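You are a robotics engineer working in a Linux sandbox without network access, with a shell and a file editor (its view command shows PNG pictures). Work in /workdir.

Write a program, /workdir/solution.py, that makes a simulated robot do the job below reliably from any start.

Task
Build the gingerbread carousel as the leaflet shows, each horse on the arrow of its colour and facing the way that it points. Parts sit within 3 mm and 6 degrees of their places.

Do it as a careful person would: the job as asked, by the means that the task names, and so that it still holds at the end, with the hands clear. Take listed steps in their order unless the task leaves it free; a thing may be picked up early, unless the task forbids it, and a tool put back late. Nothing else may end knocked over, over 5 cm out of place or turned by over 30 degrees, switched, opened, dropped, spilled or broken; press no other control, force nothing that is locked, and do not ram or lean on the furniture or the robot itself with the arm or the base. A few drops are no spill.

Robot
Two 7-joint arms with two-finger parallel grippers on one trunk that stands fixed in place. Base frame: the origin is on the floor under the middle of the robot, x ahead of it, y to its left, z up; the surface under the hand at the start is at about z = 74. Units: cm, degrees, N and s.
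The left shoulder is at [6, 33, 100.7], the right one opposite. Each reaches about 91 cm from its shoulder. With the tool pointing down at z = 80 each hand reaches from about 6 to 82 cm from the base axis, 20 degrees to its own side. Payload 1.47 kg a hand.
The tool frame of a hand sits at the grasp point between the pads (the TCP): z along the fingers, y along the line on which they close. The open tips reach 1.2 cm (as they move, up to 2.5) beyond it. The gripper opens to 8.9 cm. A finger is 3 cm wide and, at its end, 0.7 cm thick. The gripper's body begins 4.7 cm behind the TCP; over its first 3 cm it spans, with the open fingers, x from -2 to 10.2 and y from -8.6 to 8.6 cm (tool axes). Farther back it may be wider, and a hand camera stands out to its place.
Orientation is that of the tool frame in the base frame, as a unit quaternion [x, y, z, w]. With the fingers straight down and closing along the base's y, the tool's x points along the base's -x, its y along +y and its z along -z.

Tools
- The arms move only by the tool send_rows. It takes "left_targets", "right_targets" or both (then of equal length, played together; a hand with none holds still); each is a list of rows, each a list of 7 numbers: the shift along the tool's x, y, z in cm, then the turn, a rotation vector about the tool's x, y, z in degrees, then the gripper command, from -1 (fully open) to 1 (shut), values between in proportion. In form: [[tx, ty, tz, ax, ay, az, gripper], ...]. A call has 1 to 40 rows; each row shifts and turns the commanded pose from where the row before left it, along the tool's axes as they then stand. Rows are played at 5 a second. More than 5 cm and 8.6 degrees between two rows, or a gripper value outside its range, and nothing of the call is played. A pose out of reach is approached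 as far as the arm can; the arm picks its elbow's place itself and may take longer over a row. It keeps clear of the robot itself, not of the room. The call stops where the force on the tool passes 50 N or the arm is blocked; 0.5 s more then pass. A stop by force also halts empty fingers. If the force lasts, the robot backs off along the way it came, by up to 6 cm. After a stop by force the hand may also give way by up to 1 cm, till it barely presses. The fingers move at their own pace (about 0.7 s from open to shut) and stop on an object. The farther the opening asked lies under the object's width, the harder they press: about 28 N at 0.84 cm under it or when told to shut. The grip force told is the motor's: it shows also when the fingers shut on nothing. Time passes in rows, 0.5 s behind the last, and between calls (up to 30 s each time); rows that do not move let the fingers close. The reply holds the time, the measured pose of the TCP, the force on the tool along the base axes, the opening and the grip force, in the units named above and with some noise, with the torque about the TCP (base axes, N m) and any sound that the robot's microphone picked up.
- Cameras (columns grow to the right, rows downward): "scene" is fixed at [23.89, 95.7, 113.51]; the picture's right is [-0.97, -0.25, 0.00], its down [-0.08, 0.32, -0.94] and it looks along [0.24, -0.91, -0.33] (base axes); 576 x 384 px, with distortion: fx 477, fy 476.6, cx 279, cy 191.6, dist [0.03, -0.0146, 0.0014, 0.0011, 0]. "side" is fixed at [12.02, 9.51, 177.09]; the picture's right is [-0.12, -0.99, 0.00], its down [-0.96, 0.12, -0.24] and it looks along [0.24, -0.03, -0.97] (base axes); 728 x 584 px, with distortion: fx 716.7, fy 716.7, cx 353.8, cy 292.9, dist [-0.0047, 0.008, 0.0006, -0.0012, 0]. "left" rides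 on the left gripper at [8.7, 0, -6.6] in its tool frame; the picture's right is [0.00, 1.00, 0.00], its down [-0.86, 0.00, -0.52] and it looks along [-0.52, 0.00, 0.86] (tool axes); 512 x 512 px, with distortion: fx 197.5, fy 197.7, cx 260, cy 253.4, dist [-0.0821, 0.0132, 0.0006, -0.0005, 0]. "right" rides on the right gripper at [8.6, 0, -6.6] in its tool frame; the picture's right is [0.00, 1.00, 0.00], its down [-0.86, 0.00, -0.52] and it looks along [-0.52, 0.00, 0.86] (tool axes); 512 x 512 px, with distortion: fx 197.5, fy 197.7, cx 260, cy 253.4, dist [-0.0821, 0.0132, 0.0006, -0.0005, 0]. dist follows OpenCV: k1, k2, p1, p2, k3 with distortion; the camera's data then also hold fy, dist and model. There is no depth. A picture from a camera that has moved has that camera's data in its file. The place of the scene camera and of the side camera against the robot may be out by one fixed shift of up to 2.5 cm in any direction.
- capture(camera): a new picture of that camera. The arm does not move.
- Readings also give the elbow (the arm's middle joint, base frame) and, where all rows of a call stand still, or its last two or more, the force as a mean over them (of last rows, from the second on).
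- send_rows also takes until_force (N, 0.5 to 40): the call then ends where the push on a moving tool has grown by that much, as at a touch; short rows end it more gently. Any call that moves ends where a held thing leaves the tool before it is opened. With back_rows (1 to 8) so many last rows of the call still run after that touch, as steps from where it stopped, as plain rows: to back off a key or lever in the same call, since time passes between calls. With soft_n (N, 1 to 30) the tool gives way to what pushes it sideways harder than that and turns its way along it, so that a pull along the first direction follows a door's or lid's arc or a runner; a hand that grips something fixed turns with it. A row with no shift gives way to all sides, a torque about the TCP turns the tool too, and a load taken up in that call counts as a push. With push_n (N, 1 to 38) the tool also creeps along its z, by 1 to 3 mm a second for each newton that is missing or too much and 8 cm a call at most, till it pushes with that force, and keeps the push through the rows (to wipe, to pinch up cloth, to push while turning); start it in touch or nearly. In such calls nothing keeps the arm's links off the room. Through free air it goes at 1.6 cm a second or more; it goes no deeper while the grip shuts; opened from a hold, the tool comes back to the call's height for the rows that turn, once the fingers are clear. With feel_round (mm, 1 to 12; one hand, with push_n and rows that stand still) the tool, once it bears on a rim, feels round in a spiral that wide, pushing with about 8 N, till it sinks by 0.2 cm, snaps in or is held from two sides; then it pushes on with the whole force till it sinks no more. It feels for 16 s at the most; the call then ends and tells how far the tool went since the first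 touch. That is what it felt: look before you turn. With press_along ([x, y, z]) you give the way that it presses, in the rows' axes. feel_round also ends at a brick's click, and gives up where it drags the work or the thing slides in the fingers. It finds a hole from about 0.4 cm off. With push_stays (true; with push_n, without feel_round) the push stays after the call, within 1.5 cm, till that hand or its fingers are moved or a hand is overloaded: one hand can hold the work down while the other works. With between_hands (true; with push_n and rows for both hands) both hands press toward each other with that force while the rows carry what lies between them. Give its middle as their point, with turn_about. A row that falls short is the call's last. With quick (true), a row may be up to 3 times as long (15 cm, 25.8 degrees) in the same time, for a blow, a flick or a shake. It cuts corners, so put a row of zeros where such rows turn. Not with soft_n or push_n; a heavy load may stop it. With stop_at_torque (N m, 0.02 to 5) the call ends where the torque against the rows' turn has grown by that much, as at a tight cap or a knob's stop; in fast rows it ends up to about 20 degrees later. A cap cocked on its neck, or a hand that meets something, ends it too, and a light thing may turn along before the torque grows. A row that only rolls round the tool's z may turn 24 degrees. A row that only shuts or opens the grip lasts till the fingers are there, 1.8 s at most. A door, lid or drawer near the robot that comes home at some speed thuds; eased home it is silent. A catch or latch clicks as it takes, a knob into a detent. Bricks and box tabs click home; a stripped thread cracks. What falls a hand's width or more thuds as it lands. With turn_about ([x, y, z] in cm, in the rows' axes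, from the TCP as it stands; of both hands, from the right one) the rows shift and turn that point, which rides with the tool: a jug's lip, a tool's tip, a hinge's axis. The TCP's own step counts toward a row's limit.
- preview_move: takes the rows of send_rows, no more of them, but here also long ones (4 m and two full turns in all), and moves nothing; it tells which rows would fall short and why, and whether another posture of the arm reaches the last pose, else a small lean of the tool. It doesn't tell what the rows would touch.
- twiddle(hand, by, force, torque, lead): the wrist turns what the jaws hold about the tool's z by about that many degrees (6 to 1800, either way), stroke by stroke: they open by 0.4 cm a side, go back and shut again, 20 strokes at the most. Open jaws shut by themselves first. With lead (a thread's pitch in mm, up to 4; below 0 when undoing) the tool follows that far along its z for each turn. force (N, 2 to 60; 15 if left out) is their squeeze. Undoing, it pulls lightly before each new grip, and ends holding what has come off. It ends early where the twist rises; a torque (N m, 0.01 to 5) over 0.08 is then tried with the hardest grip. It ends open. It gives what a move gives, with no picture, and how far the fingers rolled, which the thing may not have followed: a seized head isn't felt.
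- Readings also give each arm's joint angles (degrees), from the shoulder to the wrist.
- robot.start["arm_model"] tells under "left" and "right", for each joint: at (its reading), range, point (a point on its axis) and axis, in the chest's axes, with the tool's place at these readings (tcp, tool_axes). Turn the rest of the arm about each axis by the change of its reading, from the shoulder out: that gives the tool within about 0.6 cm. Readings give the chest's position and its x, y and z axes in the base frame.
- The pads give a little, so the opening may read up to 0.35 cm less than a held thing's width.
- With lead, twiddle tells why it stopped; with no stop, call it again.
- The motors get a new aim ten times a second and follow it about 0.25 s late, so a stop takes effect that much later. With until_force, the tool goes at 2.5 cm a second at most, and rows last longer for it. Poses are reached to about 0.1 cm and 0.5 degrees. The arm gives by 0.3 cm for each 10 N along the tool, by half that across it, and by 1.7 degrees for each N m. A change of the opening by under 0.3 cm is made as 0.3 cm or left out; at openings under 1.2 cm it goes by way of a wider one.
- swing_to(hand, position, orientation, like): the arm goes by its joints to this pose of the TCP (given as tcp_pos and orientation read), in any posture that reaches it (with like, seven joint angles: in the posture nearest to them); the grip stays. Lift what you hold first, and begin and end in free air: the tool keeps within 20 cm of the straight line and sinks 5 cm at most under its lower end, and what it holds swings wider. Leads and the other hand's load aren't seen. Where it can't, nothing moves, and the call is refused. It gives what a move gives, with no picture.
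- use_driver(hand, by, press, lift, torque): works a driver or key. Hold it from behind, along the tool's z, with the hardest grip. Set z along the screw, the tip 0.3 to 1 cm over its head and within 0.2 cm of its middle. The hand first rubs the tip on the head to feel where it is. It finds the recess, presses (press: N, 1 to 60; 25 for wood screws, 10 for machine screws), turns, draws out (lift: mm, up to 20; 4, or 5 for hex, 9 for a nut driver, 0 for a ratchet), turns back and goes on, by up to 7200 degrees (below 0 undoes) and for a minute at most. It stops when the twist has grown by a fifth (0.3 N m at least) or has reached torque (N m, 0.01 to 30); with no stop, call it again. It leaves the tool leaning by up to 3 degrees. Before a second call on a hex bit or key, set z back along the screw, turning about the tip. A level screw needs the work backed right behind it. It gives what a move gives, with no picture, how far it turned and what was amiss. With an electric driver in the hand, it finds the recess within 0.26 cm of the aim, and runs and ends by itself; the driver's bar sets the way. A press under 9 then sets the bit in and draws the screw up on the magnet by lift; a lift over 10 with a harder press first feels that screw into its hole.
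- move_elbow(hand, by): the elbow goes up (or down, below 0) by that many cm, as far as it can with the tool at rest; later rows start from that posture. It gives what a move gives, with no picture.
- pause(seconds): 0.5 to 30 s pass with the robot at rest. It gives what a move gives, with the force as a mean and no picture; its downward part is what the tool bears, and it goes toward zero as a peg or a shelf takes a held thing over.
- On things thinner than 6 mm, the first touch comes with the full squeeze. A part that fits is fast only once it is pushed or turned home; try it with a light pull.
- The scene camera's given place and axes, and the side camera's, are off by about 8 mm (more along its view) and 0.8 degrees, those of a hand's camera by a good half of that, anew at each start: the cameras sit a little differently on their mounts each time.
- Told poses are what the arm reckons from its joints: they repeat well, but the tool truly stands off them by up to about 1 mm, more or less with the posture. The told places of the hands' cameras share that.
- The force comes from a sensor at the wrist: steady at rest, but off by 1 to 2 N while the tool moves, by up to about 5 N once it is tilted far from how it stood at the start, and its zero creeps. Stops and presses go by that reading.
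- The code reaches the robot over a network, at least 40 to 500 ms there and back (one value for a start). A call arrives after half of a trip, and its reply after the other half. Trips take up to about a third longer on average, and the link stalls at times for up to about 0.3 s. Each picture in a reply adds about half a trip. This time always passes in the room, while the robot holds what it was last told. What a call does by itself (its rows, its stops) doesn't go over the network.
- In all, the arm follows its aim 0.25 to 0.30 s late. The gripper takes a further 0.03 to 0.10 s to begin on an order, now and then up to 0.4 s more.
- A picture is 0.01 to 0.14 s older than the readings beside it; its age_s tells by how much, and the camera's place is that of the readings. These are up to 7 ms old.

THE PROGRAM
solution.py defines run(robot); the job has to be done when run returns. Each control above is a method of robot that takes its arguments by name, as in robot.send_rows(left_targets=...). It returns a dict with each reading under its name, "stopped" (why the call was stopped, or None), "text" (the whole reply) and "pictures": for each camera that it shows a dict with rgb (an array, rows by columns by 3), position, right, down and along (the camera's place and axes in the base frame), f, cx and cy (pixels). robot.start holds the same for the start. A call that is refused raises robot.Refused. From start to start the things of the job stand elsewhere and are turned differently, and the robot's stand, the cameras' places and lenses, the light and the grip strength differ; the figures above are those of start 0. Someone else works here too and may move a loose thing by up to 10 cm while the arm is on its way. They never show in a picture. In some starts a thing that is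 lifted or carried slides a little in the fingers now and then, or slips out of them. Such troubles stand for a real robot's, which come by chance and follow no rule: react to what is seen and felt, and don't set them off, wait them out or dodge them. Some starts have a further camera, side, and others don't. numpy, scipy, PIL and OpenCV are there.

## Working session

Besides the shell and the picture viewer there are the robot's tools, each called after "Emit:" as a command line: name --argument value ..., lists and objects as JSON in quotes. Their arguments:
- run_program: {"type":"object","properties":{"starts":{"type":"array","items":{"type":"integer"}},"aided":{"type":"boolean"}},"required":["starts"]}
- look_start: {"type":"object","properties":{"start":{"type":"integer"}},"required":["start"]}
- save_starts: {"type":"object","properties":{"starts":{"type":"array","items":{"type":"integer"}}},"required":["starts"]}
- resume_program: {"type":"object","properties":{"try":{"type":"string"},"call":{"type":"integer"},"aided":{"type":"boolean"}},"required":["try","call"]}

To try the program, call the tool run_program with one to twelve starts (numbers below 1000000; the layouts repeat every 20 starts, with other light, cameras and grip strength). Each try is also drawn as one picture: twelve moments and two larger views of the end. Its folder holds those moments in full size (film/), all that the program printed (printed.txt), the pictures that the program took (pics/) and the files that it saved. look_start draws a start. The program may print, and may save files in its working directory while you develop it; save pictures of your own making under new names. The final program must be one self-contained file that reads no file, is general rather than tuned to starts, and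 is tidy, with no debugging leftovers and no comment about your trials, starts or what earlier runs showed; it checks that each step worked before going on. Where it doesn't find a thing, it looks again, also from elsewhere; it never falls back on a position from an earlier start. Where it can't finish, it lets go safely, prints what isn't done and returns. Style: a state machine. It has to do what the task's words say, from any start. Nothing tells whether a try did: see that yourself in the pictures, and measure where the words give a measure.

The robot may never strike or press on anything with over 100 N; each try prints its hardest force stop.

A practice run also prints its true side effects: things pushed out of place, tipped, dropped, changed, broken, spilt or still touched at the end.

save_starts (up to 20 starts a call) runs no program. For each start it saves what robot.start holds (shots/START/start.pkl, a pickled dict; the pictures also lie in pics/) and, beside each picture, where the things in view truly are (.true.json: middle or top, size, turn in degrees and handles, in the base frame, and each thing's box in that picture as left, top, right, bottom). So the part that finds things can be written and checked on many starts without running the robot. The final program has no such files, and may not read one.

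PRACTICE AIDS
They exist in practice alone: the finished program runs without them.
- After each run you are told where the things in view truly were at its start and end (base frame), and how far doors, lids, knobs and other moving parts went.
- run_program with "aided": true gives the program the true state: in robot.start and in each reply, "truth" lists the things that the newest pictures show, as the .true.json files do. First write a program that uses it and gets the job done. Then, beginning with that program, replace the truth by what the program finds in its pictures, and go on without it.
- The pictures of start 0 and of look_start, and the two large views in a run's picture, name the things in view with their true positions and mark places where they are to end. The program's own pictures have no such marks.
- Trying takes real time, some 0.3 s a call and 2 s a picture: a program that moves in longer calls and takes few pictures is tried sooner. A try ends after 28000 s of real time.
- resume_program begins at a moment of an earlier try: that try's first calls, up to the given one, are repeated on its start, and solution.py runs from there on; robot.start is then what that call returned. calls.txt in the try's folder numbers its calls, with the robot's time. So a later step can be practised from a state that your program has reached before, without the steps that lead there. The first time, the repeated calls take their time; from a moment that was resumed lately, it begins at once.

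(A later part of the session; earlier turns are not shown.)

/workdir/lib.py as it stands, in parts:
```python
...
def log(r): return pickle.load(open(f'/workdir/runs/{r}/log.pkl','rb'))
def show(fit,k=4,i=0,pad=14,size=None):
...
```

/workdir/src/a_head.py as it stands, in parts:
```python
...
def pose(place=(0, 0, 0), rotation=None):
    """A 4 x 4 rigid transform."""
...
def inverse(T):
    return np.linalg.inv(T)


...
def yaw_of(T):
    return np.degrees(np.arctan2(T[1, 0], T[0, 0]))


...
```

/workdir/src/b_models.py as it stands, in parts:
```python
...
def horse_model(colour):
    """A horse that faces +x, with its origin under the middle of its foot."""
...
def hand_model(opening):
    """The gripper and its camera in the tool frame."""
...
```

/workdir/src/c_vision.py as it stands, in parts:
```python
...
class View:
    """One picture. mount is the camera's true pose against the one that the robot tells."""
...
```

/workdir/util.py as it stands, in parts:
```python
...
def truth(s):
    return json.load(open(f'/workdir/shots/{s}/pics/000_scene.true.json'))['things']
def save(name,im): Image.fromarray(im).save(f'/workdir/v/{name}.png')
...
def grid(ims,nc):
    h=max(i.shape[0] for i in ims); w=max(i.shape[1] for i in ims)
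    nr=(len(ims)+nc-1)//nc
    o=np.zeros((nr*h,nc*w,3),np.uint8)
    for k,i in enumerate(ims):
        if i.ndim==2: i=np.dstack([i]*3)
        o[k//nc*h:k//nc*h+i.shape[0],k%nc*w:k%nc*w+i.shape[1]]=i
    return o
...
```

```bash
cd /workdir && cat xlib.py e9.py; cat t.py; echo ------; cat t2.py; cat runs/010_start0/trace.txt | head -150
```

```text
import pickle, time
import numpy as np
from scipy.spatial.transform import Rotation as Rot
np.set_printoptions(precision=2,suppress=True,linewidth=200)
def down(yaw,pitch=0.0,roll=0.0):
    """tool x heads to yaw; pitch>0 tips the fingers away from the camera's side"""
    return (Rot.from_euler('z',yaw,degrees=True)*Rot.from_euler('x',180,degrees=True)*Rot.from_euler('y',-pitch,degrees=True)*Rot.from_euler('x',roll,degrees=True))
class X:
    def __init__(s,robot):
        s.r=robot; s.last=robot.start; s.log=[]
        s.g={h:(-1.0 if robot.start[h+'_opening']>8 else 1.0) for h in('left','right')}
        s.cmd={h:s.pose(h) for h in('left','right')}
    def pose(s,h): return np.array(s.last[h+'_tcp_pos']),Rot.from_quat(s.last[h+'_orientation'])
    def rows(s,h,p1,R1,g=None,step=4.0,ang=8.0):
        p0,R0=s.cmd[h]; p1=np.array(p1,float)
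        g=s.g[h] if g is None else g
        rv=(R0.inv()*R1).as_rotvec()
        n=int(max(1,np.ceil(np.linalg.norm(p1-p0)/step),np.ceil(np.degrees(np.linalg.norm(rv))/ang)))
        out=[]
        for k in range(n):
            Rk=R0*Rot.from_rotvec(rv*k/n)
            out.append([*map(float,Rk.inv().apply((p1-p0)/n)),*map(float,np.degrees(rv/n)),float(g)])
        s.cmd[h]=(p1,R1); s.g[h]=g
        return out
    def send(s,h,rows,**kw):
        t=time.time()
        for i in range(0,len(rows),40):
            s.last=s.r.send_rows(**{h+'_targets':rows[i:i+40]},**kw)
        p,R=s.pose(h)
        print('send',h,len(rows),kw,'t',s.last['t'],'pos',p,'err',p-s.cmd[h][0],np.degrees((s.cmd[h][1].inv()*R).as_rotvec()),'F',s.last[h+'_force'],'open',s.last[h+'_opening'],s.last[h+'_grip_force'],'elb',s.last[h+'_elbow'][1],(s.last['stopped'] or '')[:70],[l for l in s.last['text'].split('\n') if 'sound' in l or 'heard' in l])
        if s.last['stopped'] or np.linalg.norm(p-s.cmd[h][0])>0.5 or (s.cmd[h][1].inv()*R).magnitude()>0.03: s.cmd[h]=(p,R)
        return s.last
    def go(s,h,p,R=None,g=None,step=4.0,ang=8.0,**kw):
        return s.send(h,s.rows(h,p,s.cmd[h][1] if R is None else R,g,step,ang),**kw)
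    def snap(s,cam,tag=''):
        r=s.r.capture(camera=cam); 
        p=dict(r['pictures'][cam]); p['tag']=tag; p['cam']=cam; p['read']={k:v for k,v in s.last.items() if k not in('pictures',)}; p['truth']=r.get('truth')
        s.log.append(p); return p
    def dump(s): pickle.dump(s.log,open('log.pkl','wb'))
    def grip(s,h,w):
        g=float(np.clip(1-2*w/8.9,-1,1)); s.g[h]=g
        print('ask',w,end=' ');return s.send(h,[[0,0,0,0,0,0,g]])
    def look(s,h,target,yaw,pitch,dist,off=0,tag=''):
        """camera at dist from target, seen off degrees above the picture's middle"""
        R=down(yaw,pitch); a=np.radians(31.2-off)
        d=R.apply([-np.sin(a),0,np.cos(a)])
        s.go(h,np.array(target)-d*dist-R.apply([8.7,0,-6.6]),R)
        return s.snap(h,tag)
from scipy.optimize import least_squares
def chain(m,q):
    R=np.eye(3);t=np.zeros(3);pts=[]
    ax=np.array(m['axis']);ax/=np.linalg.norm(ax,axis=1,keepdims=True)
    rs=Rot.from_rotvec(ax*np.radians(np.array(q)-m['at'])[:,None]).as_matrix()
    for pt,r in zip(np.array(m['point']),rs):
        pts.append(R@pt+t); t=t+R@(pt-r@pt); R=R@r
    pts.append(R@m['tcp']+t)
    return np.array(pts)+[0,0,100.7],R@np.array(m['tool_axes']).T
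def posture(m,h,p,R):
    sg=1 if h=='right' else -1
    head=np.degrees(np.arctan2(p[1]+33*sg,p[0]-6)); yaw=np.degrees(np.arctan2(*R.apply([1,0,0])[1::-1]))
    w=lambda a:(a+180)%360-180
    q0=np.array([sg*head,0,0,115,0,65,np.clip(sg*w(head-yaw),-165,165)])
    lo,hi=np.array(m['range']).T+[[4],[-4]]; lo[0],hi[0]=-85,85
    def f(q):
        pts,Rq=chain(m,q)
        return np.r_[pts[-1]-p,30*(R.inv()*Rot.from_matrix(Rq)).as_rotvec(),.002*(q[0]-sg*head),.002*q[2],.15*max(0,-30-pts[3,1])]
    s=least_squares(f,np.clip(q0,lo+1,hi-1),bounds=(lo,hi))
    return s.x,np.linalg.norm(s.fun[:6]),chain(m,s.x)[0]
def swing(s,h,p,R):
    q,e,pts=posture(s.r.start['arm_model'][h],h,np.array(p,float),R);t=time.time();t0=s.last['t']
    s.last=s.r.swing_to(hand=h,position=list(map(float,p)),orientation=R.as_quat().tolist(),like=q.tolist())
    s.cmd[h]=(np.array(p,float),R);pp,RR=s.pose(h)
    print('swing',h,'dt',round(s.last['t']-t0,1),'pos',pp,'err',pp-p,np.degrees((R.inv()*RR).as_rotvec()),'want',q.round(0),round(e,2),'j',s.last[h+'_joint angles'],'elb',s.last[h+'_elbow'],'open',s.last[h+'_opening'],s.last['stopped'],round(time.time()-t,1))
X.swing=swing
def slook(s,h,target,yaw,pitch,dist,off=0,tag=''):
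    R=down(yaw,pitch); a=np.radians(31.2-off); d=R.apply([-np.sin(a),0,np.cos(a)])
    s.swing(h,np.array(target)-d*dist-R.apply([8.7,0,-6.6]),R); return s.snap(h,tag)
X.slook=slook
def run(robot):
    x=X(robot)
    T=x.r.start['truth']; B=np.array(T[0]['centre']); 
    g=[t for t in T if t['name'].startswith('green')][0]['centre']; c=[t for t in T if t['name'].startswith('wafer')][0]['centre']
    a=np.arctan2(c[1]-g[1],c[0]-g[0])-np.arctan2(54.9,-17.5)
    def W(dx,dy): return (B+Rot.from_euler('z',a).apply([dx,dy,0]))[:2]
    D=down(np.degrees(a))
    G=lambda w,d=0:[[0,0,d,0,0,0,1-2*w/8.9]]
    out=[]
    def S(w):
        t=x.last['t']; r=x.r.send_rows(right_targets=G(w),left_targets=G(w+3.0)); x.last=r
        return [w,r['right_opening'],r['right_grip_force'],r['left_opening'],r['left_grip_force'],r['t']-t,float('crash' in r['text'])]
    x.grip('right',2.5); x.grip('left',5.5)
    x.swing('right',[*W(-11.5,-21.6),96],D); x.go('right',[*W(-11.5,-21.6),86.8])
    x.swing('left',[*W(.5,30),92],D); x.go('left',[*W(.5,30),78.9])
    rng=np.random.default_rng(0)
    for k in range(220):
        out.append(S(rng.uniform(1.25,2.3))+S(rng.uniform(.6,.97)))
        if k==0: open('text.txt','w').write(x.last['text'])
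    np.save('res.npy',np.array(out))
from lib import *
class Fake:
    def __init__(s,st): s.start=st
for s in range(20):
    t0=time.time(); j=Job(Fake(load(s))); n=j.find_base(); t=truth(s)[0]
    V=[View(p) for p in j.robot.start['pictures'].values()]
    print(s,n.__name__,None if j.base is None else (j.base[:3,3]-t['centre'],round(yaw_of(j.base),1)),round(time.time()-t0,1),[round(arrow_ring(v,j.base[:3,3])[0],2) for v in V],[p.kind.name[0] for p in j.parts[:5]])
------
from lib import *
L=log('010_start0'); ctx=[p['ctx'] for p in L if 'ctx' in p][-1]; M=ctx['mounts']; print({k:(unstep(v[0]),v[1]) for k,v in M.items()})
base=[p['ctx'] for p in L if 'ctx' in p][0]['base']; print(base[:3,3]); BM=base_model(ARROW_COLOURS)
for p in L:
    if 'fits' not in p: continue
    v=View(p,*M[p['cam']]); rd=p['read']; c=p['cam']
    tool=pose(rd[c+'_tcp_pos']+M[c][1],Rotation.from_quat(rd[c+'_orientation'])); v.others=[(hand_model(rd[c+'_opening']),tool)]
    out=f"{p['n']} {c} {p['tag']} camz {v.eye[2]:.1f}"
    if p['tag'][:4] in('cali','line','chec') and p['n']!=34:
        f=Fit([v],BM,base,(1,1,1,1,1,1),[(horse_model('pink'),g['pose']) for g in p['fits'] if g['name']=='horse']); out+=f' base {f.change} s{f.support:.2f}'
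    for g in p['fits'][:1]:
        if g['name']=='horse' and p['n']>34:
            f=Fit([v],horse_model(p['tag'].split()[1]),g['guess'],(.5,.5,.5,0,0,1)); out+=f' horse {f.pose[:3,3]-base[:3,3]} s{f.support:.2f} sd {np.sqrt(np.diag(np.linalg.inv(f.information)))[:3]}'
    print(out)
== find_base -> calibrate_cameras cpu 1.0 
#1 t5.8 [calibrate_cameras] swing_to left 0  [35.01, 55.07, 108.38] F[0.3, 0.0, 0.2] o8.88 g0.0  
#2 t12.2 [calibrate_cameras] swing_to right 0  [43.44, 10.44, 98.43] F[0.0, 0.2, 0.2] o8.88 g0.0  
   fit base sup 0.96 n 580 [-0.02   0.118 -0.22   0.034 -0.19   0.034] at [48.52  13.447 78.18 ] yaw 0.0
#4 t17.1 [calibrate_cameras] swing_to right 0  [42.46, -0.94, 99.01] F[-0.1, 0.0, 0.1] o8.88 g0.0  
   fit base sup 0.97 n 508 [ 0.058 -0.106 -0.006  0.268 -0.087 -0.062] at [47.848 13.474 78.394] yaw -0.1
#6 t22.0 [calibrate_cameras] swing_to right 0  [36.0, -0.09, 99.69] F[-0.3, 0.1, -0.3] o8.88 g0.1  
   fit base sup 0.97 n 542 [ 0.109  0.093 -0.255 -0.094  0.088  0.05 ] at [47.649 12.923 78.145] yaw 0.0
#8 t25.2 [calibrate_cameras] swing_to right 0  [34.66, 6.27, 99.05] F[-0.2, 0.1, 0.1] o8.88 g0.0  
   fit base sup 0.96 n 512 [ 0.225 -0.166 -0.368  0.179  0.214  0.067] at [48.015 12.414 78.032] yaw 0.1
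#10 t29.3 [calibrate_cameras] swing_to right 0  [44.62, 6.34, 97.41] F[0.0, 0.0, 0.1] o8.88 g0.0  
   fit base sup 0.96 n 590 [ 0.174  0.024 -0.194 -0.154  0.293 -0.005] at [48.464 12.354 78.206] yaw -0.0
#12 t32.9 [calibrate_cameras] swing_to right 0  [38.11, 7.88, 102.66] F[0.3, -0.1, 0.0] o8.88 g0.1  
   fit base sup 0.95 n 452 [ 0.093  0.098  0.029 -0.316  0.181 -0.118] at [48.883 12.678 78.429] yaw -0.1
#14 t39.1 [calibrate_cameras] swing_to right 0  [35.21, -5.17, 102.49] F[-0.1, 0.1, -0.2] o8.88 g0.1  
#16 t41.7 [calibrate_cameras] swing_to right 0  [47.2, -16.93, 102.46] F[-0.1, 0.2, -0.2] o8.88 g0.1  
#18 t43.8 [calibrate_cameras] swing_to right 0  [34.89, -29.03, 108.52] F[-0.1, -0.3, 0.0] o8.88 g0.0  
#19 t47.9 [calibrate_cameras] swing_to left 0  [42.97, 13.59, 98.5] F[0.5, -0.2, 0.1] o8.88 g0.1  
   fit base sup 0.97 n 587 [ 0.054 -0.239 -0.481  0.379  0.154 -0.028] at [48.047 13.15  78.009] yaw -0.1
#21 t52.5 [calibrate_cameras] swing_to left 0  [37.79, 23.8, 99.1] F[-0.2, -0.4, -0.6] o8.88 g0.2  
   fit base sup 0.96 n 510 [ 0.063 -0.399 -0.515  0.242  0.111 -0.062] at [48.055 12.99  77.975] yaw -0.1
#23 t55.4 [calibrate_cameras] swing_to left 0  [32.08, 20.53, 99.78] F[0.2, 0.2, -0.3] o8.88 g0.1  
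   fit base sup 0.97 n 538 [ 0.152 -0.006 -0.504  0.116  0.417 -0.047] at [48.144 13.133 77.986] yaw -0.1
#25 t58.3 [calibrate_cameras] swing_to left 0  [33.22, 14.11, 99.05] F[0.3, 0.2, -0.2] o8.88 g0.1  
   fit base sup 0.95 n 509 [ 0.282  0.043 -0.446  0.262  0.069  0.017] at [48.274 13.182 78.045] yaw -0.0
#27 t62.4 [calibrate_cameras] swing_to left 0  [42.52, 17.82, 97.51] F[0.2, -0.3, 0.0] o8.88 g0.1  
   fit base sup 0.95 n 588 [ 0.321 -0.064 -0.531  0.186  0.141 -0.031] at [48.064 13.075 77.96 ] yaw -0.1
#29 t65.8 [calibrate_cameras] swing_to left 0  [37.03, 13.92, 102.84] F[0.1, -0.1, -0.3] o8.88 g0.0  
   fit base sup 0.95 n 457 [ 0.428 -0.019 -0.482  0.298  0.358 -0.072] at [48.171 13.12  78.008] yaw -0.1
#31 t71.2 [calibrate_cameras] swing_to left 0  [35.04, 31.18, 102.32] F[0.4, -0.1, 0.3] o8.88 g0.0  
#33 t73.3 [calibrate_cameras] swing_to left 0  [47.04, 43.24, 102.34] F[0.6, -0.1, 0.4] o8.88 g0.2  
   fit roof sup 0.77 n 1745 [-0.23   0.066 -0.126  0.     0.     0.157] at [48.67  42.866 75.365] yaw 0.2
   fit horse sup 0.25 n 174 [ 0.157  0.021  0.001  0.     0.    -0.18 ] at [36.943 -4.021 76.091] yaw 179.8
   fit horse sup 0.69 n 104 [-0.021 -0.075  0.012  0.     0.     0.037] at [51.221 -9.925 76.103] yaw -180.0
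   fit horse sup 0.77 n 105 [ 0.008  0.066  0.016  0.     0.    -0.459] at [ 51.208 -15.134  76.106] yaw -0.5
   fit horse sup 0.81 n 110 [-0.015 -0.035  0.012  0.     0.     0.114] at [ 51.215 -20.365  76.103] yaw -179.9
   fit horse sup 0.78 n 111 [ 0.016  0.099  0.014  0.     0.    -0.106] at [51.216 -4.701 76.105] yaw -0.1
   fit horse sup 0.70 n 121 [-0.002  0.003  0.011  0.     0.     0.082] at [ 51.198 -25.597  76.101] yaw 0.1
   fit horse sup 0.23 n 41 [ 0.264  0.125 -0.001  0.     0.    -0.205] at [66.362 23.935 76.09 ] yaw 134.8
   fit cone sup 0.86 n 174 [0.025 0.017 0.004 0.    0.    0.   ] at [32.525 38.817 75.495] yaw 0.0
   fit column sup 0.77 n 517 [0.045 0.098 0.061 0.    0.    0.   ] at [33.745 29.298 75.551] yaw 0.0
   fit column sup 0.15 n 461 [ 0.1   -0.081 -0.003  0.     0.     0.   ] at [33.6   38.619 75.488] yaw 0.0
   fit column sup 0.07 n 198 [ 0.069 -0.008  0.     0.     0.     0.   ] at [61.169  1.092 75.491] yaw 0.0
   fit column sup 0.09 n 191 [-0.05  0.   -0.    0.    0.    0.  ] at [60.75  2.6  75.49] yaw 0.0
   fit star sup 0.68 n 107 [-0.026 -0.085  0.012  0.     0.    -0.043] at [36.774 -4.085 76.902] yaw -0.0
   fit gumdrop sup 0.91 n 74 [-0.03   0.012  0.016  0.     0.     0.   ] at [31.57  12.812 75.506] yaw 0.0
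   fit gumdrop sup 0.95 n 75 [-0.042  0.013  0.014  0.     0.     0.   ] at [31.558 18.013 75.505] yaw 0.0
   fit gumdrop sup 0.93 n 74 [ 0.235 -0.     0.01   0.     0.     0.   ] at [31.535 23.2   75.5  ] yaw 0.0
   fit gumdrop sup 0.93 n 75 [-0.015  0.073  0.013  0.     0.     0.   ] at [31.585  7.673 75.504] yaw 0.0
   fit gumdrop sup 0.95 n 75 [-0.04   0.103  0.011  0.     0.     0.   ] at [31.56   2.503 75.501] yaw 0.0
   fit gumdrop sup 0.26 n 27 [ 0.069  0.119 -0.     0.     0.     0.   ] at [67.869 25.219 75.49 ] yaw 0.0
   fit stick sup 0.64 n 95 [-0.048 -0.068 -0.002  0.     0.     0.   ] at [ 36.752 -13.268  76.889] yaw 0.0
   fit stick sup 0.69 n 101 [-0.283  0.11   0.003  0.     0.     0.   ] at [36.817 -8.69  76.893] yaw 0.0
   fit stick sup 0.60 n 102 [-0.054  0.031 -0.001  0.     0.     0.   ] at [ 36.746 -17.869  76.889] yaw 0.0
   fit stick sup 0.67 n 106 [-0.084 -0.09  -0.001  0.     0.     0.   ] at [ 36.716 -22.49   76.889] yaw 0.0
   fit stick sup 0.57 n 107 [0.186 0.001 0.002 0.    0.    0.   ] at [ 36.686 -27.099  76.892] yaw 0.0
   fit stick sup 0.28 n 51 [-0.007 -0.471 -0.002  0.     0.     0.   ] at [64.093 -0.171 76.889] yaw 0.0
== calibrate_cameras -> choose cpu 29.9 [('yellow horse', ([3.0, -22.8], -180)), ('purple horse', ([3.0, -28.0], 0)), ('pink horse', ([3.0, -33.3], -180)), ('blue horse', ([3.0, -17.6], 0)), ('green horse', ([3.0, -38.5], 0)), ('column', ([-14.5, 16.4], 0)), ('stick', ([-11.4, -21.6], 0)), ('stick', ([-11.5, -26.2], 0)), ('stick', ([-11.5, -30.8], 0)), ('stick', ([-11.5, -35.4], 0)), ('stick', ([-11.5, -40.0], 0)), ('roof', ([0.4, 30.0], 0)), ('gumdrop', ([-16.7, -0.1], 0)), ('gumdrop', ([-16.7, 5.1], 0)), ('gumdrop', ([-16.7, -5.2], 0)), ('gumdrop', ([-16.7, 10.3], 0)), ('gumdrop', ([-16.7, -10.4], 0)), ('cone', ([-15.7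, 25.9], 0)), ('star', ([-11.5, -17.0], 0))][(array([ 0.369, -0.266, -0.496, -0.106,  0.113,  0.13 ]), array([0., 0., 0.])), (array([-0.006,  0.223, -0.351,  0.008,  0.15 , -0.187]), array([ 0.182, -0.268,  0.124]))]
== choose -> approach cpu 0.0 yellow horse left 0 306
#35 t90.8 [approach yellow horse] swing_to left 0  [51.08, -9.52, 95.92] F[0.2, 0.0, 0.0] o8.88 g0.0  
   fit horse sup 0.80 n 66 [ 0.072 -0.013  0.002  0.     0.     0.361] at [51.299 -9.912 76.105] yaw -179.6
#37 t94.0 [approach yellow horse] send_rows left 5  [51.16, -9.64, 85.69] F[0.1, 0.1, 0.5] o1.96 g0.1  
   fit horse sup 0.77 n 101 [-0.054  0.052  0.005  0.     0.    -0.052] at [51.203 -9.965 76.109] yaw -179.7
== approach yellow horse -> take cpu 0.5 
#39 t95.9 [take yellow horse] send_rows left 2  [51.08, -9.72, 85.0] F[-0.1, -0.2, 0.4] o1.96 g0.1  
#40 t98.1 [take yellow horse] send_rows left 7 {'until_force': 4} [51.02, -9.72, 81.46] F[0.3, -0.3, 0.0] o1.96 g0.2  
#41 t99.5 [take yellow horse] send_rows left 1  [51.01, -9.71, 81.45] F[0.1, -0.3, 0.0] o1.03 g22.4  ['heard: crash']
== take yellow horse -> carry cpu 0.0 
#42 t104.0 [carry yellow horse] send_rows left 18  [53.26, 16.85, 88.91] F[0.2, -0.5, 0.4] o1.03 g17.3  
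#43 t105.9 [carry yellow horse] send_rows left 5 {'until_force': 3} [53.26, 16.89, 86.78] F[-0.1, -0.1, -0.2] o1.03 g16.9  
== carry yellow horse -> line_up cpu 0.0 
   fit horse sup 0.30 n 78 [-0.1    0.003 -0.019  0.162 -0.128  0.094] at [53.372 16.717 81.459] yaw 125.8
   fit base sup 0.97 n 773 [ 0.004 -0.092  0.08   0.     0.     0.158] at [48.246 12.796 78.57 ] yaw 0.1
== line_up yellow horse -> insert cpu 0.4 
#45 t108.5 [insert yellow horse] send_rows left 5  [53.27, 16.71, 84.84] F[0.6, 0.0, 0.2] o1.03 g17.0  
#46 t112.9 [insert yellow horse] send_rows left 18 {'until_force': 2.5} [53.31, 16.75, 82.16] F[0.1, -0.3, 0.0] o1.03 g17.3  
== insert yellow horse -> release cpu 0.0 miss [ 0.014  0.005 -1.731]
#47 t114.1 [release yellow horse] send_rows left 1  [53.31, 16.75, 82.17] F[0.0, -0.2, 0.3] o2.04 g0.1  
#48 t115.7 [release yellow horse] send_rows left 4  [53.29, 16.76, 86.6] F[0.1, 0.0, 0.1] o2.04 g0.0  
== release yellow horse -> check cpu 0.0 
   fit horse sup 0.23 n 100 [-0.007  0.055 -0.115 -0.797 -0.404 -2.52 ] at [53.376 16.529 76.855] yaw 123.6
== check yellow horse -> choose cpu 0.2 
== choose yellow horse -> approach cpu 0.0 purple horse left 180 18
#50 t118.0 [approach purple horse] send_rows left 4  [53.3, 16.78, 95.95] F[0.5, -0.1, 0.3] o2.04 g0.1  
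#51 t121.2 [approach purple horse] swing_to left 0  [51.01, -14.87, 95.93] F[0.4, -0.1, 0.2] o2.04 g0.0  
   fit horse sup 0.85 n 68 [-0.042  0.05   0.001  0.     0.    -0.144] at [ 51.317 -15.084  76.107] yaw -0.6
#53 t123.8 [approach purple horse] send_rows left 5  [51.15, -14.81, 85.64] F[0.3, -0.3, 0.8] o2.04 g0.1  
   fit horse sup 0.80 n 101 [ 0.023 -0.022  0.005  0.     0.    -0.365] at [ 51.339 -15.107  76.112] yaw -1.0
== approach purple horse -> take cpu 0.5 
#55 t125.7 [take purple horse] send_rows left 2  [51.16, -14.82, 85.08] F[0.0, -0.2, 0.4] o2.04 g0.0  
#56 t127.9 [take purple horse] send_rows left 7 {'until_force': 4} [51.14, -14.84, 81.52] F[0.4, -0.3, 0.4] o2.04 g0.0  
#57 t129.1 [take purple horse] send_rows left 1  [51.13, -14.85, 81.54] F[0.4, -0.4, 0.4] o0.89 g4.5  
== take purple horse -> carry cpu 0.0 
#58 t136.3 [carry purple horse] send_rows left 32  [46.09, 19.21, 89.74] F[0.2, -0.4, 0.0] o0.89 g4.6  
#59 t138.4 [carry purple horse] send_rows left 6 {'until_force': 3} [46.08, 19.16, 87.05] F[0.6, -0.5, 0.2] o0.89 g4.8  
== carry purple horse -> line_up cpu 0.0 
   fit horse sup 0.61 n 78 [-0.081 -0.011 -0.034  0.019  0.147 -0.008] at [46.165 18.883 81.657] yaw -162.2
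   fit base sup 0.95 n 690 [ 0.038  0.025 -0.01   0.     0.     0.023] at [48.284 12.821 78.56 ] yaw 0.1
== line_up purple horse -> insert cpu 0.4 
#61 t141.0 [insert purple horse] send_rows left 5  [46.22, 19.18, 84.83] F[0.5, -0.3, 0.7] o0.89 g5.1  
#62 t143.5 [insert purple horse] send_rows left 17 {'until_force': 2.5} [46.18, 19.13, 83.79] F[0.2, -0.6, 0.4] o0.89 g4.1 stopped in row 9 (left hand): the force on the tool changed by as much as was asked; the commanded pose now lies on the row's line, as far along as the tool got 
#63 t145.2 [insert purple horse] send_rows left 4  [46.17, 19.16, 84.8] F[0.2, -0.6, 0.0] o0.89 g4.3  
#64 t147.5 [insert purple horse] send_rows left 17 {'until_force': 2.5} [46.31, 19.21, 83.86] F[0.1, -0.1, 0.1] o0.89 g4.3 stopped in row 8 (left hand): the force on the tool changed by as much as was asked; the commanded pose now lies on the row's line, as far along as the tool got 
#65 t149.0 [insert purple horse] send_rows left 3  [46.34, 19.21, 84.96] F[0.8, -0.4, 0.1] o0.89 g4.0  
#66 t151.5 [insert purple horse] send_rows left 18 {'until_force': 2.5} [46.27, 19.27, 83.81] F[0.2, 0.0, 0.5] o0.89 g4.8 stopped in row 9 (left hand): the force on the tool changed by as much as was asked; the commanded pose now lies on the row's line, as far along as the tool got 
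#67 t152.9 [insert purple horse] send_rows left 3  [46.26, 19.29, 84.87] F[0.8, -0.3, 0.3] o0.89 g4.3  
#68 t155.9 [insert purple horse] send_rows left 18 {'until_force': 2.5} [46.19, 19.27, 83.72] F[0.4, -0.9, 0.3] o0.89 g4.7 stopped in row 11 (left hand): the force on the tool changed by as much as was asked; the commanded pose now lies on the row's line, as far along as the tool got 
#69 t157.5 [insert purple horse] send_rows left 4  [46.15, 19.31, 84.82] F[0.3, -0.4, -0.1] o0.89 g4.7  
#70 t161.9 [insert purple horse] send_rows left 17 {'until_force': 2.5} [46.09, 19.16, 82.34] F[1.1, -0.1, 0.6] o0.89 g4.5 stopped in row 17 (left hand): the force on the tool changed by as much as was asked; the commanded pose now lies on the row's line, as far along as the tool got 
== insert purple horse -> release cpu 0.0 miss [-0.116 -0.033 -1.614]
#71 t163.1 [release purple horse] send_rows left 1  [46.09, 19.17, 82.34] F[0.9, -0.1, 0.0] o2.04 g0.1  
#72 t164.8 [release purple horse] send_rows left 4  [46.04, 19.21, 86.79] F[0.5, -0.2, 0.0] o2.04 g0.2  
== release purple horse -> check cpu 0.0 
   fit horse sup 0.79 n 101 [-0.012 -0.013  0.228  0.296 -0.463  0.595] at [46.3   18.919 77.188] yaw -161.3
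== check purple horse -> choose cpu 0.2 
#74 t167.0 [choose purple horse] send_rows left 4  [46.03, 19.2, 96.04] F[0.7, -0.4, 0.3] o2.04 g0.0  
#75 t169.7 [choose purple horse] swing_to left 0  [34.81, 55.11, 108.43] F[0.4, -0.6, -0.1] o2.04 g0.1  
== choose purple horse -> approach cpu 0.0 pink horse right 0 90
#76 t172.3 [approach pink horse] swing_to right 0  [51.2, -20.42, 96.03] F[-0.1, -0.4, -0.1] o8.88 g0.1  
   fit horse sup 0.91 n 66 [ 0.039  0.076  0.     0.     0.    -0.166] at [ 51.176 -20.291  76.103] yaw 179.9
#78 t175.6 [approach pink horse] send_rows right 5  [51.24, -20.26, 85.82] F[-0.4, -0.4, 0.4] o1.96 g0.0  
   fit horse sup 0.84 n 98 [-0.078  0.006  0.006  0.     0.    -0.311] at [ 51.105 -20.298  76.109] yaw 179.6
== approach pink horse -> take cpu 0.5 
#80 t177.5 [take pink horse] send_rows right 2  [51.13, -20.29, 85.16] F[-0.3, -0.3, 0.0] o1.96 g0.0  
#81 t179.7 [take pink horse] send_rows right 7 {'until_force': 4} [51.14, -20.3, 81.66] F[-0.4, -0.3, 0.2] o1.96 g0.0  
#82 t180.9 [take pink horse] send_rows right 1  [51.15, -20.28, 81.69] F[-0.4, -0.4, 0.2] o0.89 g19.4  
== take pink horse -> carry cpu 0.0 
#83 t185.8 [carry pink horse] send_rows right 20  [41.95, 12.82, 89.85] F[-0.1, -0.2, 0.1] o0.89 g19.6  
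#84 t187.8 [carry pink horse] send_rows right 6 {'until_force': 3} [41.88, 12.85, 87.21] F[0.3, 0.4, 0.3] o0.89 g19.9  
== carry pink horse -> line_up cpu 0.0 
   fit horse sup 0.72 n 79 [-0.117  0.011 -0.046  0.055  0.113  0.108] at [41.895 12.689 81.675] yaw -90.1
   fit base sup 0.91 n 641 [-0.057  0.063 -0.006  0.     0.    -0.23 ] at [48.227 12.884 78.554] yaw -0.1
== line_up pink horse -> insert cpu 0.4 
#86 t190.4 [insert pink horse] send_rows right 5  [41.81, 13.0, 84.91] F[-0.3, -0.5, 0.0] o0.89 g20.1  
#87 t192.9 [insert pink horse] send_rows right 17 {'until_force': 2.5} [41.81, 13.07, 83.97] F[-0.1, -0.9, -0.1] o0.89 g19.7 stopped in row 9 (right hand): the force on the tool changed by as much as was asked; the commanded pose now lies on the row's line, as far along as the tool got 
#88 t194.4 [insert pink horse] send_rows right 3  [41.81, 13.1, 85.04] F[-0.1, -0.5, -0.2] o0.89 g19.5  
#89 t196.8 [insert pink horse] send_rows right 18 {'until_force': 2.5} [41.96, 13.04, 84.06] F[-0.4, -0.3, 0.8] o0.89 g19.2 stopped in row 8 (right hand): the force on the tool changed by as much as was asked; the commanded pose now lies on the row's line, as far along as the tool got 
#90 t198.3 [insert pink horse] send_rows right 3  [42.02, 13.03, 84.99] F[-0.2, -0.4, -0.3] o0.89 g19.3  
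#91 t200.8 [insert pink horse] send_rows right 18 {'until_force': 2.5} [41.86, 13.11, 84.02] F[-0.1, -0.4, -0.2] o0.89 g19.3 stopped in row 9 (right hand): the force on the tool changed by as much as was asked; the commanded pose now lies on the row's line, as far along as the tool got 
#92 t202.3 [insert pink horse] send_rows right 3  [41.84, 13.11, 85.02] F[-0.3, -0.3, 0.0] o0.89 g19.2  
#93 t204.8 [insert pink horse] send_rows right 18 {'until_force': 2.5} [41.7, 13.21, 84.06] F[-0.8, -0.9, 1.5] o0.89 g19.3 stopped in row 9 (right hand): the force on the tool changed by as much as was asked; the commanded pose now lies on the row's line, as far along as the tool got 
#94 t206.2 [insert pink horse] send_rows right 3  [41.71, 13.16, 85.01] F[-0.2, -0.3, 0.0] o0.89 g19.8  
#95 t208.7 [insert pink horse] send_rows right 18 {'until_force': 2.5} [41.72, 13.11, 84.0] F[-0.1, -0.5, -0.1] o0.89 g19.1 stopped in row 9 (right hand): the force on the tool changed by as much as was asked; the commanded pose now lies on the row's line, as far along as the tool got 
#96 t210.2 [insert pink horse] send_rows right 3  [41.7, 13.12, 85.08] F[-0.2, -0.5, -0.4] o0.89 g19.0  
#97 t214.7 [insert pink horse] send_rows right 18 {'until_force': 2.5} [41.79, 12.91, 82.48] F[-0.5, -0.6, 0.7] o0.89 g19.4 stopped in row 18 (right hand): the force on the tool changed by as much as was asked; the commanded pose now lies on the row's line, as far along as the tool got 
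== insert pink horse -> release cpu 0.1 miss [-0.022 -0.147 -1.609]
#98 t216.0 [release pink horse] send_rows right 1  [41.8, 12.92, 82.48] F[0.0, -0.3, -0.1] o1.99 g0.0  
#99 t217.6 [release pink horse] send_rows right 4  [41.75, 12.9, 86.84] F[-0.2, -0.2, -0.2] o1.99 g0.0  
== release pink horse -> check cpu 0.0 
   fit horse sup 0.81 n 101 [-0.024 -0.003  0.16   0.01  -0.703 -0.259] at [41.824 12.92  77.115] yaw -90.4
```

```bash
cd /workdir && python - <<'E'
from lib import *
t=truth(0)
for x in t: print(x)
L=log('010_start0')
for i,p in enumerate(L): print(i,p['n'],p['cam'],p['tag'],[ (g['name'],round(g['sup'],2)) for g in p.get('fits',[])][:3])
for r in ('003_start0','004_start0','005_start0','006_start2','007_start3','009_start7'):
    try: print(r,[(i,p['cam'],p['tag']) for i,p in enumerate(log(r))])
    except Exception as e: print(r,e)
E
cat util.py; tail -40 runs/010_start0/printed.txt
```

```text
{'name': 'gingerbread base', 'centre': [48.2, 13.0, 76.9], 'size': [21.6, 21.6, 3.0], 'yaw': -90.0, 'tilt': 0, 'foot_top_z': [75.4, 78.4], 'box': [207, 195, 316, 250]}
{'name': 'pink gingerbread horse', 'centre': [51.2, -20.2, 79.0], 'size': [5.0, 0.9, 6.0], 'yaw': 180.0, 'tilt': 0, 'foot_top_z': [76.0, 82.0], 'box': [281, 150, 299, 169]}
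{'name': 'blue gingerbread horse', 'centre': [51.2, -4.6, 79.0], 'size': [5.0, 0.9, 6.0], 'yaw': 0.0, 'tilt': 0, 'foot_top_z': [76.0, 82.0], 'box': [261, 166, 283, 188]}
{'name': 'green gingerbread horse', 'centre': [51.2, -25.4, 79.0], 'size': [5.0, 0.9, 6.0], 'yaw': 0.0, 'tilt': 0, 'foot_top_z': [76.0, 82.0], 'box': [284, 144, 303, 163]}
{'name': 'yellow gingerbread horse', 'centre': [51.2, -9.8, 79.0], 'size': [5.0, 0.9, 6.0], 'yaw': 180.0, 'tilt': 0, 'foot_top_z': [76.0, 82.0], 'box': [269, 161, 290, 181]}
{'name': 'purple gingerbread horse', 'centre': [51.2, -15.0, 79.0], 'size': [5.0, 0.9, 6.0], 'yaw': 0.0, 'tilt': 0, 'foot_top_z': [76.0, 82.0], 'box': [273, 154, 294, 174]}
{'name': 'wafer column', 'centre': [33.7, 29.5, 80.8], 'size': [3.6, 3.6, 10.8], 'yaw': -90.0, 'tilt': 0, 'foot_top_z': [75.4, 86.2], 'box': [309, 213, 336, 282]}
{'name': 'candy stick', 'centre': [36.7, -8.6, 82.6], 'size': [1.0, 1.0, 11.6], 'yaw': -90.0, 'tilt': 0, 'foot_top_z': [76.8, 88.4], 'box': [336, 138, 342, 183]}
{'name': 'gumdrop', 'centre': [31.5, 23.4, 76.5], 'size': [2.3, 2.3, 2.2], 'yaw': -90.0, 'tilt': 0, 'foot_top_z': [75.4, 77.5], 'box': [334, 248, 348, 264]}
{'name': 'candy stick', 'centre': [36.7, -13.2, 82.6], 'size': [1.0, 1.0, 11.6], 'yaw': -90.0, 'tilt': 0, 'foot_top_z': [76.8, 88.4], 'box': [340, 134, 345, 177]}
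{'name': 'gumdrop', 'centre': [31.5, 18.2, 76.5], 'size': [2.3, 2.3, 2.2], 'yaw': -90.0, 'tilt': 0, 'foot_top_z': [75.4, 77.5], 'box': [339, 236, 352, 251]}
{'name': 'candy stick', 'centre': [36.7, -17.8, 82.6], 'size': [1.0, 1.0, 11.6], 'yaw': -90.0, 'tilt': 0, 'foot_top_z': [76.8, 88.4], 'box': [344, 130, 348, 171]}
{'name': 'gumdrop', 'centre': [31.5, 13.0, 76.5], 'size': [2.3, 2.3, 2.2], 'yaw': -90.0, 'tilt': 0, 'foot_top_z': [75.4, 77.5], 'box': [343, 224, 355, 237]}
{'name': 'candy stick', 'centre': [36.7, -22.4, 82.6], 'size': [1.0, 1.0, 11.6], 'yaw': -90.0, 'tilt': 0, 'foot_top_z': [76.8, 88.4], 'box': [346, 126, 350, 165]}
{'name': 'gumdrop', 'centre': [31.5, 7.8, 76.5], 'size': [2.3, 2.3, 2.2], 'yaw': -90.0, 'tilt': 0, 'foot_top_z': [75.4, 77.5], 'box': [346, 214, 358, 227]}
{'name': 'candy stick', 'centre': [36.7, -27.0, 82.6], 'size': [1.0, 1.0, 11.6], 'yaw': -90.0, 'tilt': 0, 'foot_top_z': [76.8, 88.4], 'box': [349, 122, 353, 161]}
0 3 right calibrate_cameras [('base', 0.96)]
1 5 right calibrate_cameras [('base', 0.97)]
2 7 right calibrate_cameras [('base', 0.97)]
3 9 right calibrate_cameras [('base', 0.96)]
4 11 right calibrate_cameras [('base', 0.96)]
5 13 right calibrate_cameras [('base', 0.95)]
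6 15 right calibrate_cameras []
7 17 right calibrate_cameras []
8 20 left calibrate_cameras [('base', 0.97)]
9 22 left calibrate_cameras [('base', 0.96)]
10 24 left calibrate_cameras [('base', 0.97)]
11 26 left calibrate_cameras [('base', 0.95)]
12 28 left calibrate_cameras [('base', 0.95)]
13 30 left calibrate_cameras [('base', 0.95)]
14 32 left calibrate_cameras []
15 34 left calibrate_cameras [('roof', 0.77), ('horse', 0.25), ('horse', 0.69)]
16 36 left approach yellow horse [('horse', 0.8)]
17 38 left approach yellow horse [('horse', 0.77)]
18 44 left line_up yellow horse [('horse', 0.3), ('base', 0.97)]
19 49 left check yellow horse [('horse', 0.23)]
20 52 left approach purple horse [('horse', 0.85)]
21 54 left approach purple horse [('horse', 0.8)]
22 60 left line_up purple horse [('horse', 0.61), ('base', 0.95)]
23 73 left check purple horse [('horse', 0.79)]
24 77 right approach pink horse [('horse', 0.91)]
25 79 right approach pink horse [('horse', 0.84)]
26 85 right line_up pink horse [('horse', 0.72), ('base', 0.91)]
27 100 right check pink horse [('horse', 0.81)]
28 103 right approach blue horse [('horse', 0.77)]
29 105 right approach blue horse [('horse', 0.78)]
30 112 right approach blue horse [('horse', 0.28)]
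31 114 right search blue horse []
32 116 right search blue horse []
33 119 left search blue horse []
34 121 left search blue horse []
35 123 left search blue horse []
36 125 left search blue horse []
37 128 right search blue horse []
38 130 right search blue horse []
39 132 right search blue horse []
40 134 right search blue horse []
41 137 left search blue horse []
42 139 left search blue horse []
003_start0 [(0, 'right', 'baseR'), (1, 'right', 'baseR'), (2, 'right', 'baseR'), (3, 'right', 'baseR'), (4, 'right', 'baseR'), (5, 'right', 'baseR'), (6, 'right', 'baseR'), (7, 'right', 'baseR'), (8, 'left', 'baseL'), (9, 'left', 'baseL'), (10, 'left', 'baseL'), (11, 'left', 'baseL'), (12, 'left', 'baseL'), (13, 'left', 'baseL'), (14, 'left', 'baseL'), (15, 'left', 'roof'), (16, 'left', 'roof'), (17, 'left', 'roof'), (18, 'left', 'roof'), (19, 'left', 'cone'), (20, 'left', 'cone'), (21, 'left', 'col'), (22, 'right', 'horse hover'), (23, 'right', 'horse open'), (24, 'right', 'horse shut'), (25, 'right', 'horse held'), (26, 'left', 'horse'), (27, 'right', 'horse held'), (28, 'left', 'horse'), (29, 'left', 'horse'), (30, 'right', 'horse over rack'), (31, 'right', 'stick hover'), (32, 'right', 'stick open'), (33, 'left', 'stick'), (34, 'right', 'stick held'), (35, 'left', 'stick end'), (36, 'right', 'stick over rack'), (37, 'right', 'star')]
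004_start0 [(0, 'right', 'horse shut'), (1, 'right', 'horse held'), (2, 'right', 'horse held'), (3, 'left', 'horse side'), (4, 'left', 'horse'), (5, 'left', 'horse'), (6, 'right', 'horse over rack'), (7, 'right', 'horse squeezed'), (8, 'right', 'star'), (9, 'right', 'star'), (10, 'right', 'star held'), (11, 'left', 'star side'), (12, 'left', 'gum hover'), (13, 'left', 'gum open'), (14, 'left', 'gum held'), (15, 'left', 'gum held'), (16, 'right', 'gum side'), (17, 'right', 'gum under'), (18, 'left', 'cone hover'), (19, 'left', 'cone open'), (20, 'left', 'cone held'), (21, 'left', 'cone held'), (22, 'right', 'cone side'), (23, 'right', 'cone under'), (24, 'left', 'col hover'), (25, 'left', 'col open'), (26, 'left', 'col held'), (27, 'left', 'col held'), (28, 'right', 'col side'), (29, 'right', 'col under'), (30, 'left', 'roof hover'), (31, 'left', 'roof open'), (32, 'left', 'roof held'), (33, 'left', 'roof held'), (34, 'right', 'roof side'), (35, 'right', 'roof under')]
005_start0 [(0, 'left', 'stick side'), (1, 'right', 'star'), (2, 'right', 'star'), (3, 'right', 'star held'), (4, 'left', 'star side'), (5, 'left', 'cone hover'), (6, 'left', 'cone open'), (7, 'left', 'cone held'), (8, 'left', 'cone held'), (9, 'right', 'cone side'), (10, 'right', 'cone under'), (11, 'left', 'cone after'), (12, 'left', 'gum hover'), (13, 'left', 'gum open'), (14, 'left', 'gum after'), (15, 'left', 'col hover'), (16, 'left', 'col open'), (17, 'left', 'col after'), (18, 'left', 'roof hover'), (19, 'left', 'roof open'), (20, 'left', 'roof after')]
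006_start2 [Errno 2] No such file or directory: '/workdir/runs/006_start2/log.pkl'
007_start3 [Errno 2] No such file or directory: '/workdir/runs/007_start3/log.pkl'
009_start7 [(0, 'right', 'cal'), (1, 'right', 'cal'), (2, 'right', 'cal'), (3, 'right', 'cal'), (4, 'right', 'cal'), (5, 'right', 'cal'), (6, 'right', 'horse'), (7, 'right', 'horse'), (8, 'right', 'horse'), (9, 'right', 'horse'), (10, 'right', 'horse'), (11, 'right', 'horse'), (12, 'right', 'horse'), (13, 'right', 'horse'), (14, 'right', 'horse'), (15, 'right', 'horse'), (16, 'right', 'horse'), (17, 'right', 'horse'), (18, 'right', 'stick'), (19, 'right', 'stick'), (20, 'right', 'stick'), (21, 'right', 'stick'), (22, 'right', 'stick'), (23, 'right', 'stick'), (24, 'right', 'stick'), (25, 'right', 'stick'), (26, 'right', 'stick'), (27, 'right', 'stick'), (28, 'right', 'stick'), (29, 'right', 'stick'), (30, 'right', 'stick'), (31, 'right', 'stick')]
import pickle, json, numpy as np, cv2
from PIL import Image
def load(s): return pickle.load(open(f'/workdir/shots/{s}/start.pkl','rb'))
def truth(s):
    return json.load(open(f'/workdir/shots/{s}/pics/000_scene.true.json'))['things']
def save(name,im): Image.fromarray(im).save(f'/workdir/v/{name}.png')
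def up(im,k,interp=cv2.INTER_CUBIC): return cv2.resize(im,None,fx=k,fy=k,interpolation=interp)
def grid(ims,nc):
    h=max(i.shape[0] for i in ims); w=max(i.shape[1] for i in ims)
    nr=(len(ims)+nc-1)//nc
    o=np.zeros((nr*h,nc*w,3),np.uint8)
    for k,i in enumerate(ims):
        if i.ndim==2: i=np.dstack([i]*3)
        o[k//nc*h:k//nc*h+i.shape[0],k%nc*w:k%nc*w+i.shape[1]]=i
    return o
def K(p): return np.array([[p['f'],0,p['cx']],[0,p['fy'],p['cy']],[0,0,1]])
def ray(p,uv):
    n=cv2.undistortPointsIter(np.array(uv,float).reshape(-1,1,2),K(p),np.array(p['dist'],float),None,None,(3,50,1e-9)).reshape(-1,2)
    R=np.array([p['right'],p['down'],p['along']])
    d=np.c_[n,np.ones(len(n))]@R
    return d/np.linalg.norm(d,axis=1,keepdims=True)
def onz(p,uv,z):
    d=ray(p,uv); o=np.array(p['position'])
    return o+d*((z-o[2])/d[:,2:3])
def tri(obs):
    A=np.zeros((3,3));b=np.zeros(3)
    for p,uv in obs:
        d=ray(p,uv)[0]; M=np.eye(3)-np.outer(d,d); A+=M; b+=M@np.array(p['position'])
    return np.linalg.solve(A,b)
np.set_printoptions(precision=2,suppress=True,linewidth=200)
from scipy.spatial.transform import Rotation as Rot
def proj(p,P):
    R=np.array([p['right'],p['down'],p['along']]); c=(np.asarray(P,float)-p['position'])@R.T
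    x=c[...,0]/c[...,2]; y=c[...,1]/c[...,2]; r=x*x+y*y; k1,k2,p1,p2,k3=p['dist']
    g=1+r*(k1+r*(k2+r*k3))
    return np.stack([p['f']*(x*g+2*p1*x*y+p2*(r+2*x*x))+p['cx'],p['fy']*(y*g+p1*(r+2*y*y)+2*p2*x*y)+p['cy']],-1)
def rect(p,o,ex,ey,w,h,res):
    u=(np.arange(int(w/res))-int(w/res)//2)*res; v=(np.arange(int(h/res))-int(h/res)//2)*res
    P=np.array(o)+u[None,:,None]*np.array(ex)-v[:,None,None]*np.array(ey)
    uv=proj(p,P).astype(np.float32)
    return cv2.remap(p['rgb'],uv[...,0],uv[...,1],cv2.INTER_CUBIC)
def ruled(im,res,step=1.0):
    im=im.copy();h,w=im.shape[:2];o=im.copy()
    for k in range(-30,31):
        c=(0,255,255) if k%5==0 else (255,255,255)
        cv2.line(o,(int(w//2+k*step/res),0),(int(w//2+k*step/res),h),c,1);cv2.line(o,(0,int(h//2+k*step/res)),(w,int(h//2+k*step/res)),c,1)
    return cv2.addWeighted(im,.7,o,.3,0)
def fk(m,q):
    R=Rot.identity();t=np.zeros(3);pts=[]
    for a,pt,ax,qq in zip(m['at'],m['point'],m['axis'],q):
        pt=np.array(pt);pts.append(R.apply(pt)+t); r=Rot.from_rotvec(np.array(ax)/np.linalg.norm(ax)*np.radians(qq-a))
        t=t+R.apply(pt-r.apply(pt));R=R*r
    pts.append(R.apply(m['tcp'])+t)
    return np.array(pts)+[0,0,100.7]
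def plot(x,y,c=None,w=760,h=500,title=''):
    im=np.full((h,w,3),255,np.uint8); x=np.asarray(x,float); y=np.asarray(y,float)
    X=lambda v:(45+(v-x.min())/(np.ptp(x)+1e-9)*(w-60)); Y=lambda v:(h-25-(v-y.min())/(np.ptp(y)+1e-9)*(h-50))
    for v in np.linspace(x.min(),x.max(),9): cv2.line(im,(int(X(v)),20),(int(X(v)),h-25),(225,225,225)); cv2.putText(im,'%.2f'%v,(int(X(v))-15,h-8),0,.4,(0,0,0))
    for v in np.linspace(y.min(),y.max(),9): cv2.line(im,(45,int(Y(v))),(w,int(Y(v))),(225,225,225)); cv2.putText(im,'%.2f'%v,(2,int(Y(v))),0,.4,(0,0,0))
    c=np.zeros(len(x)) if c is None else (np.asarray(c,float)-np.min(c))/(np.ptp(c)+1e-9)
    col=cv2.applyColorMap((c*255).astype(np.uint8)[None],cv2.COLORMAP_JET)[0][:,::-1]
    for a,b,k in zip(X(x),Y(y),col): cv2.circle(im,(int(a),int(b)),4,tuple(map(int,k)),-1)
    cv2.putText(im,title,(50,14),0,.5,(0,0,0)); return im
Not done: blue horse, green horse, column, stick, stick, stick, stick, stick, roof, gumdrop, gumdrop, gumdrop, gumdrop, gumdrop, cone, star
real 463 s
```

```bash
cd /workdir && cat > t.py <<'E'
from lib import *
L=log('010_start0'); ctx=[p['ctx'] for p in L if 'ctx' in p][-1]; M=ctx['mounts']
base=[p['ctx'] for p in L if 'ctx' in p][0]['base']; print(base[:3,3],yaw_of(base))
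def VW(p):
    c=p['cam']; v=View(p,*M[c]); rd=p['read']
    v.tool=pose(rd[c+'_tcp_pos']+M[c][1],Rotation.from_quat(rd[c+'_orientation'])); v.others=[(hand_model(rd[c+'_opening']),v.tool)]; return v
at={'blue':(-17.6,0),'yellow':(-22.8,180),'purple':(-28,0),'pink':(-33.2,180)}
if __name__=='__main__':
  ims=[]
  for i in (17,21,25,29,22,26,23,27):
    p=L[i]; v=VW(p); col=p['tag'].split()[1]; g=p['fits'][0]
    f=Fit([v],horse_model(col),g['pose'],(.001,.05,.001,0,0,.5))
    ims.append(show(f,size=480)); print(i,p['tag'],(inverse(base)@f.pose)[:3,3],f.support)
  save('a',grid(ims,4))
E
python t.py
```

```text
[48.243 12.889 78.49 ] -0.05784584981575982
17 approach yellow horse [  2.984 -22.85   -2.381] 0.7373964786529541
21 approach purple horse [  3.125 -27.992  -2.378] 0.7634059190750122
25 approach pink horse [  2.896 -33.182  -2.382] 0.7954372763633728
29 approach blue horse [  2.858 -17.569  -2.383] 0.7181814908981323
22 line_up purple horse [-2.084  5.994  3.166] 0.6145073771476746
26 line_up pink horse [-6.349 -0.206  3.185] 0.7114951014518738
23 check purple horse [-1.949  6.029 -1.302] 0.7533261179924011
27 check pink horse [-6.418  0.025 -1.376] 0.7473613619804382
```

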